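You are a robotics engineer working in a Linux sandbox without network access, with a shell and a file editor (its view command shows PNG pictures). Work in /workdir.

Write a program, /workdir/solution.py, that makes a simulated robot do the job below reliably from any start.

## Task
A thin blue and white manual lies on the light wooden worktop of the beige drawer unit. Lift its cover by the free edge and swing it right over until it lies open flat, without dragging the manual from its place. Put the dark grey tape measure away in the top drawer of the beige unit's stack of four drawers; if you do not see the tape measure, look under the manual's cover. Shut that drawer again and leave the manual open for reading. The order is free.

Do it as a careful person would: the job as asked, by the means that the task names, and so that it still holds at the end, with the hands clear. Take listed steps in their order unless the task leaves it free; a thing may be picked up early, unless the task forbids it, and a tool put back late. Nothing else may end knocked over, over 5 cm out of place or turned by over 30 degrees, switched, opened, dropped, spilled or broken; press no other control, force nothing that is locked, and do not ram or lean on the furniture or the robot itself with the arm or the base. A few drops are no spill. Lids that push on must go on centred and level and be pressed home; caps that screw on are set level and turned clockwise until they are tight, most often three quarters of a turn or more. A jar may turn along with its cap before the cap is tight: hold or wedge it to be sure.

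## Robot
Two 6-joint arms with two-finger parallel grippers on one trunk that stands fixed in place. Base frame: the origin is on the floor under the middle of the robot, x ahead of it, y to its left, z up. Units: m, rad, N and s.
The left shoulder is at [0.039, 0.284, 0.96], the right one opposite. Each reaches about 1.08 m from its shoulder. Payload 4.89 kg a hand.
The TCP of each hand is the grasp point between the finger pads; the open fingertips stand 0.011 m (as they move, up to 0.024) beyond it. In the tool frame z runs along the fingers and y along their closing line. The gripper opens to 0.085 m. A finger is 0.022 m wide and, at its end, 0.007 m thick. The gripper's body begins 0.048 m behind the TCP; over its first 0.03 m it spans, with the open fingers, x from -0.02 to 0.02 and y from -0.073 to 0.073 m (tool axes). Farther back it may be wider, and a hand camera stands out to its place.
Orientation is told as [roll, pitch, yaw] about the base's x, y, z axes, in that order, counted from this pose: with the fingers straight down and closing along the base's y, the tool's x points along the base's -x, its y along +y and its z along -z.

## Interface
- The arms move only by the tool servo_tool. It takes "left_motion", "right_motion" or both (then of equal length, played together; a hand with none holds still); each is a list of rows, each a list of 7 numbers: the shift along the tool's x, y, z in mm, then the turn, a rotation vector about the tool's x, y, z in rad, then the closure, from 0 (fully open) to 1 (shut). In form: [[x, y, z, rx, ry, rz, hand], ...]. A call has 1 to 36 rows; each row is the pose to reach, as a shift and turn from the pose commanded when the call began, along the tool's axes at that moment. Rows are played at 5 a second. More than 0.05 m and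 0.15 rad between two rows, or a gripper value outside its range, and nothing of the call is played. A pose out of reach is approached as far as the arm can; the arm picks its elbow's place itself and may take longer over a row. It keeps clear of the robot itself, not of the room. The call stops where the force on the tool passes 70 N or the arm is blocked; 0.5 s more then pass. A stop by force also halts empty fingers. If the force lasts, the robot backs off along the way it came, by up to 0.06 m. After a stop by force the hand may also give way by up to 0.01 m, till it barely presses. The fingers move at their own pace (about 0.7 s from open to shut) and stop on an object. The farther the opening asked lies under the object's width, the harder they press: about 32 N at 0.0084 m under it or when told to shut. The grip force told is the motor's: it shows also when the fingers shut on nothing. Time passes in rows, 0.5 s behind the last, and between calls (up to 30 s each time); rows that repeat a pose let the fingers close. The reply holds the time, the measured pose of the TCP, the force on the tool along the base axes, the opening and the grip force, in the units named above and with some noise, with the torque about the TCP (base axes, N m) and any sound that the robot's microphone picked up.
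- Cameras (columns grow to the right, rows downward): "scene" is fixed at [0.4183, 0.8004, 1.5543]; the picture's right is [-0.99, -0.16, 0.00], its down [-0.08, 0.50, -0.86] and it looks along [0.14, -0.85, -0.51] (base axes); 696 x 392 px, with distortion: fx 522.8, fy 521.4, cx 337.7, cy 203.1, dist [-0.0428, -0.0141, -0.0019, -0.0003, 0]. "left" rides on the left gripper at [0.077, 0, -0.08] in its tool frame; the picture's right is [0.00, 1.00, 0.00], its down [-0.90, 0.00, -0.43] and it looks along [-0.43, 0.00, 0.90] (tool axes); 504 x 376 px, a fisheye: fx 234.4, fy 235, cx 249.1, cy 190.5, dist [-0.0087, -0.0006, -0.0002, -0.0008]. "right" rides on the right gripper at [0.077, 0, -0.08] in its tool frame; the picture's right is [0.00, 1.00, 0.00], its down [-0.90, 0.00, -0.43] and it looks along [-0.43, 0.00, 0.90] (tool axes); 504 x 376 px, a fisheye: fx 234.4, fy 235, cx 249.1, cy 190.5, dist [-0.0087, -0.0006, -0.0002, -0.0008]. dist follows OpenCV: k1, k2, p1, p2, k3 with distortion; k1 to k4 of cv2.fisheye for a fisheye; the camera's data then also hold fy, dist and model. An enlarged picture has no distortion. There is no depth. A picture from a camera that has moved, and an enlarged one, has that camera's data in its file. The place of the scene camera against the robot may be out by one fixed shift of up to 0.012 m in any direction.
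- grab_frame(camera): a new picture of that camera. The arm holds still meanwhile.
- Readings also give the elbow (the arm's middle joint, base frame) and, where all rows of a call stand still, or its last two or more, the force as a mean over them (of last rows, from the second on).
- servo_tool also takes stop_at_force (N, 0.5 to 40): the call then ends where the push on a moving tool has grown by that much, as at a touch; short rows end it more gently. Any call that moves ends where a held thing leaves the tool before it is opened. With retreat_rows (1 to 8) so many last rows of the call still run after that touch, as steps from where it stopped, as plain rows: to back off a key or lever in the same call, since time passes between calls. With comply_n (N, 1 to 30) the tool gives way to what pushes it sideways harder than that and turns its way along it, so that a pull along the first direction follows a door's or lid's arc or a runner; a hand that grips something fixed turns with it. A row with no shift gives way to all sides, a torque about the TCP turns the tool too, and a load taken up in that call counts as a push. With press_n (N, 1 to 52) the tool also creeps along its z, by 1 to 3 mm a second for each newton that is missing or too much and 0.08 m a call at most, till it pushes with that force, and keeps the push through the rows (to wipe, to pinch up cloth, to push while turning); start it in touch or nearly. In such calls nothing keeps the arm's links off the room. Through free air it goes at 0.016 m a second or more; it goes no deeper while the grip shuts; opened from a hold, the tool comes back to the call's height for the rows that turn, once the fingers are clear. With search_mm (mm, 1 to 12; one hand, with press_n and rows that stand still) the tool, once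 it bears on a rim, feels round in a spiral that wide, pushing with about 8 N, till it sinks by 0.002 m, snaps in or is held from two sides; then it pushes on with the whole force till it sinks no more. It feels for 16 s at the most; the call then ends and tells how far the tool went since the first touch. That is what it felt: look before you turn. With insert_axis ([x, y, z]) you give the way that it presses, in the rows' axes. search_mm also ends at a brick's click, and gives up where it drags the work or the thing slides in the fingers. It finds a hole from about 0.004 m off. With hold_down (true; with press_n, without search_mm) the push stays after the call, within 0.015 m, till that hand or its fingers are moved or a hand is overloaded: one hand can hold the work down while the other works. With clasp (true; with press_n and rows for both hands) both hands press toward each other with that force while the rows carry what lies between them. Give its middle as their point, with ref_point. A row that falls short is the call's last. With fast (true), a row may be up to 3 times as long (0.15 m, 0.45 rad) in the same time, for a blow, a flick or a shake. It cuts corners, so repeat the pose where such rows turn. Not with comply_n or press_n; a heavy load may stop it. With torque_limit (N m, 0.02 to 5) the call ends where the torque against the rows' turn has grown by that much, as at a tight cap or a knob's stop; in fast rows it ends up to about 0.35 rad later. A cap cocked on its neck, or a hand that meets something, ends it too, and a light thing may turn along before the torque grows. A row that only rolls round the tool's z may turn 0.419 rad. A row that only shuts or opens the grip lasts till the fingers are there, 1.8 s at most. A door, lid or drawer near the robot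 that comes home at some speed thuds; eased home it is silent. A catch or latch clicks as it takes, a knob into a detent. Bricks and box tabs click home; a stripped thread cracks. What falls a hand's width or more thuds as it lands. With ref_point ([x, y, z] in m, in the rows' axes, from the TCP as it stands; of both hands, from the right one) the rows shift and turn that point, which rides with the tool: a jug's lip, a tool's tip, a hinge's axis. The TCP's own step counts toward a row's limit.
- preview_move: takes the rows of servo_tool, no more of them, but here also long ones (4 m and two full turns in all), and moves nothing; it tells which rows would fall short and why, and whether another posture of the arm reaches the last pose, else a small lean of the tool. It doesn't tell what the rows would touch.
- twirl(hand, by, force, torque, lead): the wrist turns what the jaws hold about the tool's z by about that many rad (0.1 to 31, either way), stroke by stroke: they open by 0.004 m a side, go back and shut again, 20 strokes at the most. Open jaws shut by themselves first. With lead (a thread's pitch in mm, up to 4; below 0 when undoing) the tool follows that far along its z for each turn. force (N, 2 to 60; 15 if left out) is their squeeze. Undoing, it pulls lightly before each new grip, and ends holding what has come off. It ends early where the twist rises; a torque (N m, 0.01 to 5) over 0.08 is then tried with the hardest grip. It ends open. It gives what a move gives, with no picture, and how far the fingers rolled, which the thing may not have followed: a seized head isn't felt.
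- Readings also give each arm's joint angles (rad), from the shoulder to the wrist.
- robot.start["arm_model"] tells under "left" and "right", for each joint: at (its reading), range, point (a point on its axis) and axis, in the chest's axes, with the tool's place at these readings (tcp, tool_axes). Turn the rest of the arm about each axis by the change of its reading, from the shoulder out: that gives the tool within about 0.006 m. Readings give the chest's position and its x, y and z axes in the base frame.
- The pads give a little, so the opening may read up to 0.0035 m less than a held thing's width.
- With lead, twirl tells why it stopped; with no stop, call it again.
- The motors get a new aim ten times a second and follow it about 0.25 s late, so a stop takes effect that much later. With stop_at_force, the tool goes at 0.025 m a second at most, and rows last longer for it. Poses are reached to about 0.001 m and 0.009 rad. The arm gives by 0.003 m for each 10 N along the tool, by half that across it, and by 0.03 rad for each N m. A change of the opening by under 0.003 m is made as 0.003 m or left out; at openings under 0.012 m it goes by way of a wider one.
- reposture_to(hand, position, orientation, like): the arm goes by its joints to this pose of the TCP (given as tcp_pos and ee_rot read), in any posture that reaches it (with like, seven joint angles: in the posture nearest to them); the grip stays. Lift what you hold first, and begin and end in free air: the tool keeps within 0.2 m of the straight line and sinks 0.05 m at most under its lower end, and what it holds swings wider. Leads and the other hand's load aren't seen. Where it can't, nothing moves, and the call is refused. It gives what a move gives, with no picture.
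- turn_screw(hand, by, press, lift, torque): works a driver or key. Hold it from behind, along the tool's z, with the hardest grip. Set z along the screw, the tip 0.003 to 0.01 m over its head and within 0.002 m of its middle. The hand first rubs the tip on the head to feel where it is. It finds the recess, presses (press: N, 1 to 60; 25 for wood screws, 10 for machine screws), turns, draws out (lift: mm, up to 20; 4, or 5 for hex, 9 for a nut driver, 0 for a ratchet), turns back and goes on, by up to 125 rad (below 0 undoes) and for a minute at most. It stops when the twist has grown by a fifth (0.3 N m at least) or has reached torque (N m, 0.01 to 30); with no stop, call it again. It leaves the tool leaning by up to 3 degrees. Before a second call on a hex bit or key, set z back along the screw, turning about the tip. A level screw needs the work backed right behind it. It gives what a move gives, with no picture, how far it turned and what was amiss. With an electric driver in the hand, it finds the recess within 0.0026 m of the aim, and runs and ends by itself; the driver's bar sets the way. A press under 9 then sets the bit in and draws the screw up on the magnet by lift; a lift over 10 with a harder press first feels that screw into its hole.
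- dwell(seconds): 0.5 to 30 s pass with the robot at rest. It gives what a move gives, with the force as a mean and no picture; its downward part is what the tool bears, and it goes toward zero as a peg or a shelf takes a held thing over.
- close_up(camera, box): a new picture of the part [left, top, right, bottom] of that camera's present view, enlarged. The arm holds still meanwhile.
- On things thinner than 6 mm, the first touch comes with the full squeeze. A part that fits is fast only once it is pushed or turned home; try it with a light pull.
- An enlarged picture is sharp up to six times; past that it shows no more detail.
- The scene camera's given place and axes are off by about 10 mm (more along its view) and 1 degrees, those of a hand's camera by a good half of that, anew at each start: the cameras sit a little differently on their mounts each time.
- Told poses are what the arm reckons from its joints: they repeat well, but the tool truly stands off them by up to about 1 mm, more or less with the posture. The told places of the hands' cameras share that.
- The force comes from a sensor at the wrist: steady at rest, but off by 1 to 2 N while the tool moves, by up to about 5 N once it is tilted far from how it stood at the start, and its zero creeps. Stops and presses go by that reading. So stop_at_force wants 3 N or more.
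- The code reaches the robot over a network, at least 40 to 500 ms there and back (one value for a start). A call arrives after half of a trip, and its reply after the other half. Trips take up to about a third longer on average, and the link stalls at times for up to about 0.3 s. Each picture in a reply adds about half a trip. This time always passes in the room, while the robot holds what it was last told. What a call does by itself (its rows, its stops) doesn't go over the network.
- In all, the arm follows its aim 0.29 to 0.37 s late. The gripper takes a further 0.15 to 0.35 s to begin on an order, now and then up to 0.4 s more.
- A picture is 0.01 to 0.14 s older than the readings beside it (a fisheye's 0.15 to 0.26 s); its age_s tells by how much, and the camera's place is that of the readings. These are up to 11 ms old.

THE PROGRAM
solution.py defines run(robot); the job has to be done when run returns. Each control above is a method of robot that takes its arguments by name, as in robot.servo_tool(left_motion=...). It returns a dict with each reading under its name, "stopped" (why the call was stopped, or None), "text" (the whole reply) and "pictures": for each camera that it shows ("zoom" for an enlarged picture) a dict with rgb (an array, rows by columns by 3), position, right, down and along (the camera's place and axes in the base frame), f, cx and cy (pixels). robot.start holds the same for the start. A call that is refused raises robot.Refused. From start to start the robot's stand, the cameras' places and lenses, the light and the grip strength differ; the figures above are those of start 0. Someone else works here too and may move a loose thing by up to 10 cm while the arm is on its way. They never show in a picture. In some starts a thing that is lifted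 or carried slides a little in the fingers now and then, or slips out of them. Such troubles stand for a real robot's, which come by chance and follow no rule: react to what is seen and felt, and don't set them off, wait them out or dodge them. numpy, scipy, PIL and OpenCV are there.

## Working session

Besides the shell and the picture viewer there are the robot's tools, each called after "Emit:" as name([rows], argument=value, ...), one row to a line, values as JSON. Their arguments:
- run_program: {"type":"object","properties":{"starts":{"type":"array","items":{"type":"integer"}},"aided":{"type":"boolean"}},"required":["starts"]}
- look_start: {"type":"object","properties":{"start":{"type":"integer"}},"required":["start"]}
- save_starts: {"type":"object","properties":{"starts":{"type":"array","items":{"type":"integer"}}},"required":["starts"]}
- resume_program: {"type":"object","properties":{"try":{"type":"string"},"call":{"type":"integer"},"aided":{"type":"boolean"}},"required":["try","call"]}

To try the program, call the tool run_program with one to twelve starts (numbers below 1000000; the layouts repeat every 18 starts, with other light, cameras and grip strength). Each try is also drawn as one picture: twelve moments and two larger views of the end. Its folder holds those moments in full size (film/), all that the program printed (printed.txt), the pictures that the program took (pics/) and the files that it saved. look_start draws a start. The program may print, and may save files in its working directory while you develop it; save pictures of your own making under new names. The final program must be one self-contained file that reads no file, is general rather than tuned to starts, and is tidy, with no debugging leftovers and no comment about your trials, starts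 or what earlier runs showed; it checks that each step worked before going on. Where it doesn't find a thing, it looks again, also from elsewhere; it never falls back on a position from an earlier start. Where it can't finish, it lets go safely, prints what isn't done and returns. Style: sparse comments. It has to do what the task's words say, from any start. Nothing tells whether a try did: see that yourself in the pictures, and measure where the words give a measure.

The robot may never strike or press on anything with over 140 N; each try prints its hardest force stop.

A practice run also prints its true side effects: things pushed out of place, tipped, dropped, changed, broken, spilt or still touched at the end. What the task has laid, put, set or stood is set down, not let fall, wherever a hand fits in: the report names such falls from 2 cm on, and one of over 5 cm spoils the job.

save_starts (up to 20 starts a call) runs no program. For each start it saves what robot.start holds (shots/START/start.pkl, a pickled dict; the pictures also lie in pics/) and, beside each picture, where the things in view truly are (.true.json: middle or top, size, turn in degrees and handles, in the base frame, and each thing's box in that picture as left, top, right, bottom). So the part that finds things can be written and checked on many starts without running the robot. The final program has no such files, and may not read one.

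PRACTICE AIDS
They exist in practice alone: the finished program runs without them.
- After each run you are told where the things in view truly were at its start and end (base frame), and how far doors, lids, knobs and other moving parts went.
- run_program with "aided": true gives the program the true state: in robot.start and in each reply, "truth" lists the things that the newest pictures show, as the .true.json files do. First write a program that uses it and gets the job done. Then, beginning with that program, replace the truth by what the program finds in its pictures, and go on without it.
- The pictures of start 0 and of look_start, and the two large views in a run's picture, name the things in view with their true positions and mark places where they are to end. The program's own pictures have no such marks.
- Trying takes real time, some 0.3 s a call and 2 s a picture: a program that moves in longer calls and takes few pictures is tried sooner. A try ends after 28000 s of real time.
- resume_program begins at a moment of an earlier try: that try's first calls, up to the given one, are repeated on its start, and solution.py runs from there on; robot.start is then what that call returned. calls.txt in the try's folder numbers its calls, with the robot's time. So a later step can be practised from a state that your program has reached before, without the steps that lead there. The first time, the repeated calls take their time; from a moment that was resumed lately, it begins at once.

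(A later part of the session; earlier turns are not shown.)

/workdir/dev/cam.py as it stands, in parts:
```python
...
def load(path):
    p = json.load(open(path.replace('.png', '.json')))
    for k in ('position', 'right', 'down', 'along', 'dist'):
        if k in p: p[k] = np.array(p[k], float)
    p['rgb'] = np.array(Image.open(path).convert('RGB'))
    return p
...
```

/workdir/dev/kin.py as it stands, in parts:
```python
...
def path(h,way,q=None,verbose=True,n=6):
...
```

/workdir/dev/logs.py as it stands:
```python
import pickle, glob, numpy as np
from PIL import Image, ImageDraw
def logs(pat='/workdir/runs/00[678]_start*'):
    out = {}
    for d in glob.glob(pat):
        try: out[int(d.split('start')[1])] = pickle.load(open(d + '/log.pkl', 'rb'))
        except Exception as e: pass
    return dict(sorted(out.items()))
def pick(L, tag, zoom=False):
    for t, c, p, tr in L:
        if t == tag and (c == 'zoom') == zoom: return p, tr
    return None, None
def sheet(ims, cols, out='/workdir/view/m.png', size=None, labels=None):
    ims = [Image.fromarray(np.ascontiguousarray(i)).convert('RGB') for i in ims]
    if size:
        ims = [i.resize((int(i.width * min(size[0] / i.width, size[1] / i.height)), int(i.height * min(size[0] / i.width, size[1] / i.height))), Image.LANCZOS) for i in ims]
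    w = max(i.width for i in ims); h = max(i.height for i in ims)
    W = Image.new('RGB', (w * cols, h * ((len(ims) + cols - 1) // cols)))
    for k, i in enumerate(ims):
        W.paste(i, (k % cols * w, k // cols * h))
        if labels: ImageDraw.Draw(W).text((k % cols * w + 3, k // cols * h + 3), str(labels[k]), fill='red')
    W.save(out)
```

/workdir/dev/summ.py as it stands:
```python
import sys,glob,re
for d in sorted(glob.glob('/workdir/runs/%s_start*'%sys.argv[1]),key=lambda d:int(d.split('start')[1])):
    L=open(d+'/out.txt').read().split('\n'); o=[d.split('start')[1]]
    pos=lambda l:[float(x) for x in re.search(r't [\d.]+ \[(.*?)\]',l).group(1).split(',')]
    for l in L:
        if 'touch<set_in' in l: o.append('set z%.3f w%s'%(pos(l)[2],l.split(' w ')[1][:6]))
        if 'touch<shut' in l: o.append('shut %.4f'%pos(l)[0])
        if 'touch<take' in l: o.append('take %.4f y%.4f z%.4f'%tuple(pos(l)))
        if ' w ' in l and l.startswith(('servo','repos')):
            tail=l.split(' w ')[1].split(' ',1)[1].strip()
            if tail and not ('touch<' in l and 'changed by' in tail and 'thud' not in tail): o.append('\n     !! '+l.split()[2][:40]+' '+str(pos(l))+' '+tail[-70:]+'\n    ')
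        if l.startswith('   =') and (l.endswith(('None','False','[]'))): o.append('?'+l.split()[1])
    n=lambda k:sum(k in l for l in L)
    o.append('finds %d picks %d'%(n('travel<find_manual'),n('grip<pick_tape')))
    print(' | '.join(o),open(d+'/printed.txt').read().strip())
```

```bash
cd /workdir; python3 dev/summ.py 011 | cut -c1-420
```

```text
22 | take 0.7274 y-0.1071 z0.7870 | set z0.739 w0.0604 | shut 0.7269 | 
     !! move<touch<shut_drawer [0.7269, -0.1072, 0.7866] hand): the force on the tool changed by as much as was asked; the thud
     | finds 1 picks 1 
23 | ?spot_manual | take 0.7268 y-0.1599 z0.7867 | ?measure_tape | ?measure_tape | set z0.738 w0.06 s | shut 0.7269 | 
     !! move<touch<shut_drawer [0.7269, -0.1593, 0.7871] hand): the force on the tool changed by as much as was asked; the thud
     | finds 2 picks 1 
24 | take 0.6773 y-0.1601 z0.7863 | set z0.739 w0.0601 | shut 0.6771 | 
     !! move<touch<shut_drawer [0.6771, -0.1599, 0.7868] hand): the force on the tool changed by as much as was asked; the thud
     | finds 1 picks 1 
25 | take 0.7268 y-0.1088 z0.7875 | 
     !! move<pick_tape<stow_tape [0.9324, 0.2063, 0.9499] eft hand): the held thing left the tool; the commanded pose is now the
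     | 
     !! move<set_in_drawer<stow_tape [0.8777, 0.071, 0.9499] eft hand): the held thing left the tool; the commanded pose is now the
     | set z0.738 w0.0604 | shut 0.7266 | 
     !! move<touch<shut_drawer [0.7266, -0.1093, 0.7874] hand): the force on the tool changed by as much as was asked; the thud
     | finds 1 picks 3 
26 | take 0.7272 y-0.1591 z0.7866 | set z0.738 w0.0605 | shut 0.7271 | 
     !! move<touch<shut_drawer [0.7271, -0.16, 0.7859] hand): the force on the tool changed by as much as was asked; the thud
     | finds 1 picks 1 
27 | take 0.6776 y-0.1607 z0.7867 | set z0.739 w0.0605 | shut 0.6772 | 
     !! move<touch<shut_drawer [0.6772, -0.1612, 0.7851] hand): the force on the tool changed by as much as was asked; the thud
     | finds 1 picks 1 
28 | take 0.7275 y-0.1089 z0.7867 | 
     !! move<pull_drawer<open_drawer<stow_tape [0.7002, -0.1086, 0.7877] ight hand): the held thing left the tool; the commanded pose is now th
     | shut 0.7269 | take 0.7275 y-0.1082 z0.7877 | 
     !! move<pull_drawer<open_drawer<stow_tape [0.7009, -0.1085, 0.7888] ight hand): the held thing left the tool; the commanded pose is now th
     | shut 0.7274 | take 0.7273 y-0.1080 z0.7878 | 
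     !! move<pull_drawer<open_drawer<stow_tape [0.7012, -0.1076, 0.7883] ight hand): the held thing left the tool; the commanded pose is now th
     | shut 0.7273 | take 0.7274 y-0.1068 z0.7874 | 
     !! move<pull_drawer<open_drawer<stow_tape [0.7006, -0.1076, 0.788] ight hand): the held thing left the tool; the commanded pose is now th
     | shut 0.7271 | finds 1 picks 0 Not done: putting the tape measure away: the drawer did not come open
29 | take 0.7283 y-0.1602 z0.7871 | 
     !! move<set_in_drawer<stow_tape [0.6309, -0.2588, 0.8898] and): the held thing left the tool; the commanded pose is now the thud
     | ?spot_tape | ?spot_tape | ?spot_tape | shut 0.7283 | 
     !! move<touch<shut_drawer [0.7283, -0.16, 0.7864] hand): the force on the tool changed by as much as was asked; the thud
     | finds 1 picks 1 Not done: putting the tape measure away: the left arm was stopped: out of reach
30 | ?worktop_front | ?worktop_front | ?stack_top_handle | take 0.6772 y-0.1592 z0.7872 | ?measure_tape | ?measure_tape | ?measure_tape | ?measure_tape | ?measure_tape | ?measure_tape | ?spot_tape | ?spot_tape | shut 0.6773 | 
     !! move<touch<shut_drawer [0.6773, -0.1593, 0.7867] hand): the force on the tool changed by as much as was asked; the thud
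     | finds 1 picks 0 Not done: putting the tape measure away: the tape measure is not seen in the drawer
31 | take 0.7276 y-0.1104 z0.7870 | 
     !! move<set_in_drawer<stow_tape [0.6317, -0.2182, 0.8055] and): the held thing left the tool; the commanded pose is now the thud
     | ?spot_tape | ?spot_tape | ?spot_tape | shut 0.7272 | 
     !! move<touch<shut_drawer [0.7272, -0.1102, 0.7853] hand): the force on the tool changed by as much as was asked; the thud
     | finds 1 picks 1 Not done: putting the tape measure away: the left arm was stopped: out of reach
```

```bash
cd /workdir; grep -n "take_handle\|pull_drawer" runs/011_start28/out.txt | head -8 | cut -c1-200; grep -v "^   =" runs/011_start28/out.txt | grep -n "grip<take_handle" | head -1 | cut -c1-100; sed -n 36,46p runs/011_start28/calls.txt
cat > solution.py <<'E'
import numpy as np
def run(robot):
    r = robot.start
    print(r['right_tcp_pos'], r['right_force'], r['right_gripper_width'], r['right_gripper_force'])
    for i in range(12):
        r = robot.servo_tool(right_motion=[[0,0,-2,0,0,0,1]])
        print(r['right_tcp_pos'], r['right_force'], r['right_moment'], r['right_gripper_width'], r['right_gripper_force'], r['stopped'])
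        if r['stopped']: break
E
```

```text
49:servo right move<travel<take_handle<open_drawer<stow_tape t 65.3 [0.6843, -0.1084, 0.7875] rot [-1.571, 0.002, 1.581] F [2.4, -1.0, -0.1] w 0.0307  
50:servo right move<touch<take_handle<open_drawer<stow_tape t 68.2 [0.7275, -0.1089, 0.7867] rot [-1.571, 0.002, 1.58] F [1.4, -1.0, -0.1] w 0.0307 stopped in row 3 (right hand): the force on the tool
51:servo right move<take_handle<open_drawer<stow_tape t 69.2 [0.7258, -0.1082, 0.7873] rot [-1.571, 0.002, 1.58] F [1.9, -1.1, 0.3] w 0.0307  
52:servo right move<grip<take_handle<open_drawer<stow_tape t 71.0 [0.7258, -0.1081, 0.7871] rot [-1.571, 0.001, 1.581] F [1.7, -1.5, 0.1] w 0.014  
53:previ right can_reach<pull_drawer<open_drawer<stow_tape every row is in reach
54:servo right move<pull_drawer<open_drawer<stow_tape t 75.3 [0.7002, -0.1086, 0.7877] rot [-1.571, 0.002, 1.581] F [2.2, -0.9, 0.0] w 0.0 stopped in row 18 (right hand): the held thing left the tool;
55:servo right move<grip<pull_drawer<open_drawer<stow_tape t 77.2 [0.7004, -0.1086, 0.7877] rot [-1.571, 0.002, 1.58] F [2.2, -1.0, -0.1] w 0.0307  
75:servo right move<travel<take_handle<open_drawer<stow_tape t 106.9 [0.6835, -0.1084, 0.7885] rot [-1.569, 0.003, 1.569] F [1.7, -0.7, 0.2] w 0.0304  
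41:servo right move<grip<take_handle<open_drawer<stow_tape t 71.0 [0.7258, -0.1081, 0.7871] rot [-1.
36 63.0 s grab_frame
37 63.3 s close_up
38 65.3 s servo_tool
39 68.2 s servo_tool
40 69.2 s servo_tool
41 71.0 s servo_tool
42 71.2 s preview_move
43 75.3 s servo_tool
44 77.2 s servo_tool
45 78.6 s servo_tool
46 79.6 s servo_tool
```

Emit:
resume_program(try="011_start28", call=41)

```text
start 28: the program ran to its end; ended at 83 s after 12 calls; force stops 0; side effects: none; picture: runs/012_start28/film.png
truly, at the start (base frame, m): manual cover middle [0.93, 0.189, 0.924], turned to 32.7 degrees (shut 0.0, open 178.0); beige unit top drawer middle [0.952, -0.111, 0.742], slid to 0.0 (shut 0.0, open 0.4); tape measure middle [0.938, 0.205, 0.899], turned 0.0 degrees
truly, at the end (base frame, m): manual cover middle [0.93, 0.05, 0.888], turned to 178.0 degrees (shut 0.0, open 178.0); beige unit top drawer middle [0.952, -0.111, 0.742], slid to 0.0 (shut 0.0, open 0.4); tape measure middle [0.938, 0.202, 0.899], turned 0.0 degrees; manual middle [0.93, 0.198, 0.882], turned 90.0 degrees; beige unit second drawer middle [0.954, -0.111, 0.606], slid to 0.0 (shut 0.0, open 0.4); box middle [1.15, 0.09, 0.96], turned -90.0 degrees; screwdriver middle [1.013, -0.357, 0.893], turned -86.0 degrees; wire connector middle [1.264, 0.194, 1.12], turned -94.0 degrees; washer middle [1.264, 0.197, 1.046], turned -87.0 degrees; beige unit third drawer middle [0.954, -0.111, 0.474], slid to 0.0 (shut 0.0, open 0.4); wall plug middle [1.264, 0.087, 1.118], turned -88.0 degrees; wall plug middle [1.264, 0.083, 1.049], turned -88.0 degrees; hex bolt middle [1.264, 0.085, 1.172], turned -93.0 degrees; lower right rack top row first drawer middle [1.286, 0.196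, 1.056], slid to 0.0 (shut 0.0, open 0.122); upper right rack bottom row first drawer middle [1.286, 0.196, 1.125], slid to -0.0 (shut 0.0, open 0.122); lower right rack top row second drawer middle [1.286, 0.085, 1.056], slid to 0.0 (shut 0.0, open 0.122)
truly, parts that move: manual cover turns from 0 (shut) to 178 (open) degrees: 32.7 at the start, 32.7 to 178 on the way, 178 at the end; beige unit top drawer slides from 0 (shut) to 400 (open) mm: 0 at the start, 0 to 2.4 on the way, 0 at the end; beige unit wide drawer slides from 0 (shut) to 400 (open) mm: 0 at the start, 0 to 0 on the way, 0 at the end; lower left rack third row third drawer slides from 0 (shut) to 122 (open) mm: -0 at the start, -0 to -0 on the way, -0 at the end; lower left rack second row third drawer slides from 0 (shut) to 122 (open) mm: 0 at the start, 0 to 0 on the way, 0 at the end; lower left rack top row third drawer slides from 0 (shut) to 122 (open) mm: -0 at the start, -0 to -0 on the way, -0 at the end; lower left rack bottom row third drawer slides from 0 (shut) to 122 (open) mm: 0 at the start, 0 to 0 on the way, 0 at the end; lower right rack third row first drawer slides from 0 (shut) to 122 (open) mm: -0 at the start, -0 to -0 on the way, -0 at the end
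[0.726, -0.1081, 0.787] [1.7, -1.5, 0.1] 0.014 31.6
[0.7258, -0.1081, 0.787] [6.6, -1.0, 0.0] [0.02, -0.14, 0.24] 0.014 31.0 None
[0.7255, -0.1081, 0.787] [10.0, 0.4, 0.3] [0.06, -0.04, 0.28] 0.014 30.7 None
[0.7248, -0.108, 0.7872] [14.9, 0.8, 0.1] [0.01, 0.09, 0.1] 0.014 30.6 None
[0.7244, -0.1081, 0.7872] [18.5, -0.1, 0.1] [0.0, 0.04, 0.22] 0.014 31.0 None
[0.7237, -0.108, 0.7873] [21.5, 1.6, 0.2] [-0.01, 0.09, 0.25] 0.014 31.0 None
[0.7225, -0.1083, 0.787] [25.0, 1.5, 0.1] [0.01, 0.11, 0.2] 0.014 30.8 None
[0.7207, -0.1085, 0.7872] [25.2, 1.7, 0.2] [0.01, 0.1, 0.16] 0.014 31.3 None
[0.7185, -0.1087, 0.7872] [25.2, 1.5, -0.1] [0.0, 0.07, 0.13] 0.014 30.9 None
[0.7163, -0.1089, 0.7872] [25.3, 1.0, -0.1] [0.02, 0.07, 0.12] 0.014 30.3 None
[0.7146, -0.1088, 0.7872] [24.9, -0.5, 0.1] [0.02, 0.1, 0.11] 0.014 30.6 None
[0.7129, -0.1088, 0.787] [25.1, -0.5, 0.5] [0.01, 0.18, 0.11] 0.014 30.4 None
[0.7023, -0.1083, 0.7869] [2.3, -0.6, 0.7] [0.01, 0.07, 0.1] 0.0 25.0 stopped in row 1 (right hand): the held thing left the tool; the commanded pose is now the measured one
```

```bash
cd /workdir; cat > solution.py <<'E'
import numpy as np
def run(robot):
    def go(rows, **k):
        r = robot.servo_tool(right_motion=rows, **k)
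        print(r['right_tcp_pos'], r['right_ee_rot'], r['right_force'], r['right_gripper_width'], r['right_gripper_force'], (r['stopped'] or '')[30:70], r.get('heard'))
        return r
    go([[0,0,0,0,0,0,.74]]*3)
    go([[20,0,0,0,0,0,.74],[40,0,0,0,0,0,.74]], stop_at_force=5)
    go([[0,0,0,0,0,0,1]]*3)
    for i in range(3): go([[2,0,0,0,0,0,1]])
    for i in range(12):
        r = go([[0,0,-2,0,0,0,1]])
        if r['stopped'] or r['right_tcp_pos'][0] < .712: break
E
```

```text
(no output)
```

Emit:
resume_program(try="011_start28", call=41)

```text
start 28: the program ran to its end; ended at 90 s after 16 calls; force stops 0; side effects: unit drawer1 is still touched; picture: runs/013_start28/film.png
truly, at the start (base frame, m): manual cover middle [0.93, 0.189, 0.924], turned to 32.7 degrees (shut 0.0, open 178.0); beige unit top drawer middle [0.952, -0.111, 0.742], slid to 0.0 (shut 0.0, open 0.4); tape measure middle [0.938, 0.205, 0.899], turned 0.0 degrees
truly, at the end (base frame, m): manual cover middle [0.93, 0.05, 0.888], turned to 178.0 degrees (shut 0.0, open 178.0); beige unit top drawer middle [0.935, -0.111, 0.742], slid to 0.0174 (shut 0.0, open 0.4); tape measure middle [0.938, 0.202, 0.899], turned 0.0 degrees; manual middle [0.93, 0.198, 0.882], turned 90.0 degrees; beige unit second drawer middle [0.954, -0.111, 0.606], slid to 0.0 (shut 0.0, open 0.4); box middle [1.15, 0.09, 0.96], turned -90.0 degrees; wooden block middle [1.05, -0.2, 0.91], turned -85.0 degrees; screwdriver middle [1.013, -0.357, 0.893], turned -86.0 degrees; wire connector middle [1.264, 0.194, 1.12], turned -94.0 degrees; washer middle [1.264, 0.197, 1.046], turned -87.0 degrees; beige unit third drawer middle [0.954, -0.111, 0.474], slid to 0.0 (shut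 0.0, open 0.4); wall plug middle [1.264, 0.087, 1.118], turned -88.0 degrees; wall plug middle [1.264, 0.083, 1.049], turned -88.0 degrees; hex bolt middle [1.264, 0.085, 1.172], turned -93.0 degrees; lower right rack top row first drawer middle [1.286, 0.196, 1.056], slid to 0.0 (shut 0.0, open 0.122); upper right rack bottom row first drawer middle [1.286, 0.196, 1.125], slid to -0.0 (shut 0.0, open 0.122)
truly, parts that move: manual cover turns from 0 (shut) to 178 (open) degrees: 32.7 at the start, 32.7 to 178 on the way, 178 at the end; beige unit top drawer slides from 0 (shut) to 400 (open) mm: 0 at the start, 0 to 17.4 on the way, 17.4 at the end; beige unit second drawer slides from 0 (shut) to 400 (open) mm: 0 at the start, 0 to 0 on the way, 0 at the end; beige unit third drawer slides from 0 (shut) to 400 (open) mm: 0 at the start, 0 to 0 on the way, 0 at the end; lower right rack top row first drawer slides from 0 (shut) to 122 (open) mm: 0 at the start, 0 to 0 on the way, 0 at the end; upper right rack bottom row first drawer slides from 0 (shut) to 122 (open) mm: -0 at the start, -0 to -0 on the way, -0 at the end
[0.726, -0.1081, 0.787] [-1.571, 0.0, 1.58] [2.0, -1.2, 0.1] 0.0216 0.1  None
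[0.7258, -0.1381, 0.7868] [-1.571, 0.0, 1.581] [2.5, 0.1, -0.4] 0.0216 0.1  the force on the tool changed by as muc None
[0.7258, -0.138, 0.787] [-1.571, 0.0, 1.581] [2.5, -0.4, -0.2] 0.014 30.9  None
[0.7258, -0.1381, 0.787] [-1.571, 0.0, 1.581] [3.4, 5.5, -0.2] 0.014 30.9  None
[0.7258, -0.1382, 0.787] [-1.571, 0.0, 1.585] [1.9, 9.1, -0.1] 0.014 30.8  None
[0.7258, -0.1382, 0.787] [-1.571, 0.0, 1.586] [2.4, 16.2, -0.4] 0.014 31.1  None
[0.7256, -0.1382, 0.787] [-1.571, 0.0, 1.586] [7.4, 16.5, -0.3] 0.014 31.2  None
[0.7253, -0.1382, 0.7869] [-1.571, 0.0, 1.588] [10.7, 15.5, 0.0] 0.014 30.8  None
[0.7248, -0.1383, 0.7869] [-1.571, 0.0, 1.59] [15.1, 18.3, -0.1] 0.014 30.7  None
[0.724, -0.1384, 0.7871] [-1.571, -0.002, 1.59] [19.2, 17.3, -0.1] 0.014 30.2  None
[0.7237, -0.1383, 0.7871] [-1.571, -0.002, 1.592] [23.6, 17.7, 0.0] 0.014 30.7  None
[0.7229, -0.1382, 0.787] [-1.571, -0.002, 1.592] [26.1, 19.3, -0.6] 0.014 31.0  None
[0.7197, -0.1382, 0.787] [-1.571, -0.002, 1.592] [22.4, 17.2, 0.2] 0.014 30.6  None
[0.7155, -0.1384, 0.7872] [-1.571, -0.002, 1.592] [17.8, 17.4, -0.4] 0.014 31.0  None
[0.7123, -0.1384, 0.787] [-1.571, -0.002, 1.592] [14.6, 16.0, -0.5] 0.014 30.7  None
[0.7085, -0.1385, 0.7871] [-1.571, -0.002, 1.592] [9.5, 15.2, -0.3] 0.014 30.8  None
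```

```bash
cd /workdir; cat > dev/pp.py <<'E'
import pickle,glob,sys
sys.path.insert(0,'/workdir/dev')
from logs import *
def pics(run,s): return pickle.load(open('/workdir/runs/%s_start%d/pics.pkl'%(run,s),'rb'))
def sel(P,key,zoom=None): return [p for w,c,p,t in P if key in w and (zoom is None or (c=='zoom')==zoom)]
E
cat > /tmp/a.py <<'E'
import sys; sys.path.insert(0,'dev')
from pp import *
P=pics('011',30); Q=pics('011',23)
l=sel(P,'find_manual',False)[:1]+sel(P,'find_handle')[:4]+sel(P,'pick_tape')[:1]+sel(Q,'find_manual')[:3]+sel(Q,'pick_tape')[:3]
sheet([p['rgb'] for p in l],4,size=(504,376))
E
python3 /tmp/a.py; grep -n "spot_manual\|fit_manual\|worktop" runs/011_start23/out.txt runs/011_start30/out.txt | cut -c1-190
```

```text
runs/011_start23/out.txt:4:   = spot_manual None
runs/011_start23/out.txt:8:   = spot_manual [ 0.9366  0.0743  0.8676  0.7999 32.9615]
runs/011_start23/out.txt:9:   = fit_manual [ 0.9276  0.072   0.8748  0.2802 33.4467] [0. 0. 0. 0. 0. 0.] 0.8125
runs/011_start23/out.txt:19:   = fit_manual [ 0.9298  0.077   0.884   0.1148 33.0769] [ 0.0051  0.0058 -0.0045 -0.0016  0.0021  0.0012] 0.8416666666666666
runs/011_start23/out.txt:33:   = fit_manual [  0.9294   0.0768   0.8879  -0.0119 178.7312] [ 0.0051  0.0058 -0.0045 -0.0016  0.0021  0.0012] 1.0
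runs/011_start23/out.txt:39:   = worktop_front [0.7402 0.151  0.881 ] 0.7214008056944622
runs/011_start23/out.txt:121:   = fit_manual [  0.9294   0.0767   0.8875  -0.0741 178.5685] [ 0.0051  0.0058 -0.0045 -0.0016  0.0021  0.0012] 1.0
runs/011_start30/out.txt:4:   = spot_manual [ 0.8887  0.0853  0.8788  0.773  32.8289]
runs/011_start30/out.txt:5:   = fit_manual [ 0.8842  0.0864  0.8826  0.8799 33.1655] [0. 0. 0. 0. 0. 0.] 0.88125
runs/011_start30/out.txt:15:   = fit_manual [ 0.8814  0.0779  0.8853  0.0652 32.7597] [-0.0012 -0.0012  0.0002 -0.0041 -0.0123  0.0053] 0.8583333333333334
runs/011_start30/out.txt:29:   = fit_manual [  0.8818   0.0767   0.8892  -0.0536 179.1494] [-0.0012 -0.0012  0.0002 -0.0041 -0.0123  0.0053] 1.0
runs/011_start30/out.txt:35:   = worktop_front None
runs/011_start30/out.txt:38:   = worktop_front None
runs/011_start30/out.txt:41:   = worktop_front [0.6978 0.1519 0.8823] 0.5410802558727108
runs/011_start30/out.txt:155:   = fit_manual [  0.8821   0.0776   0.8884  -0.155  178.4921] [-0.0012 -0.0012  0.0002 -0.0041 -0.0123  0.0053] 1.0
```

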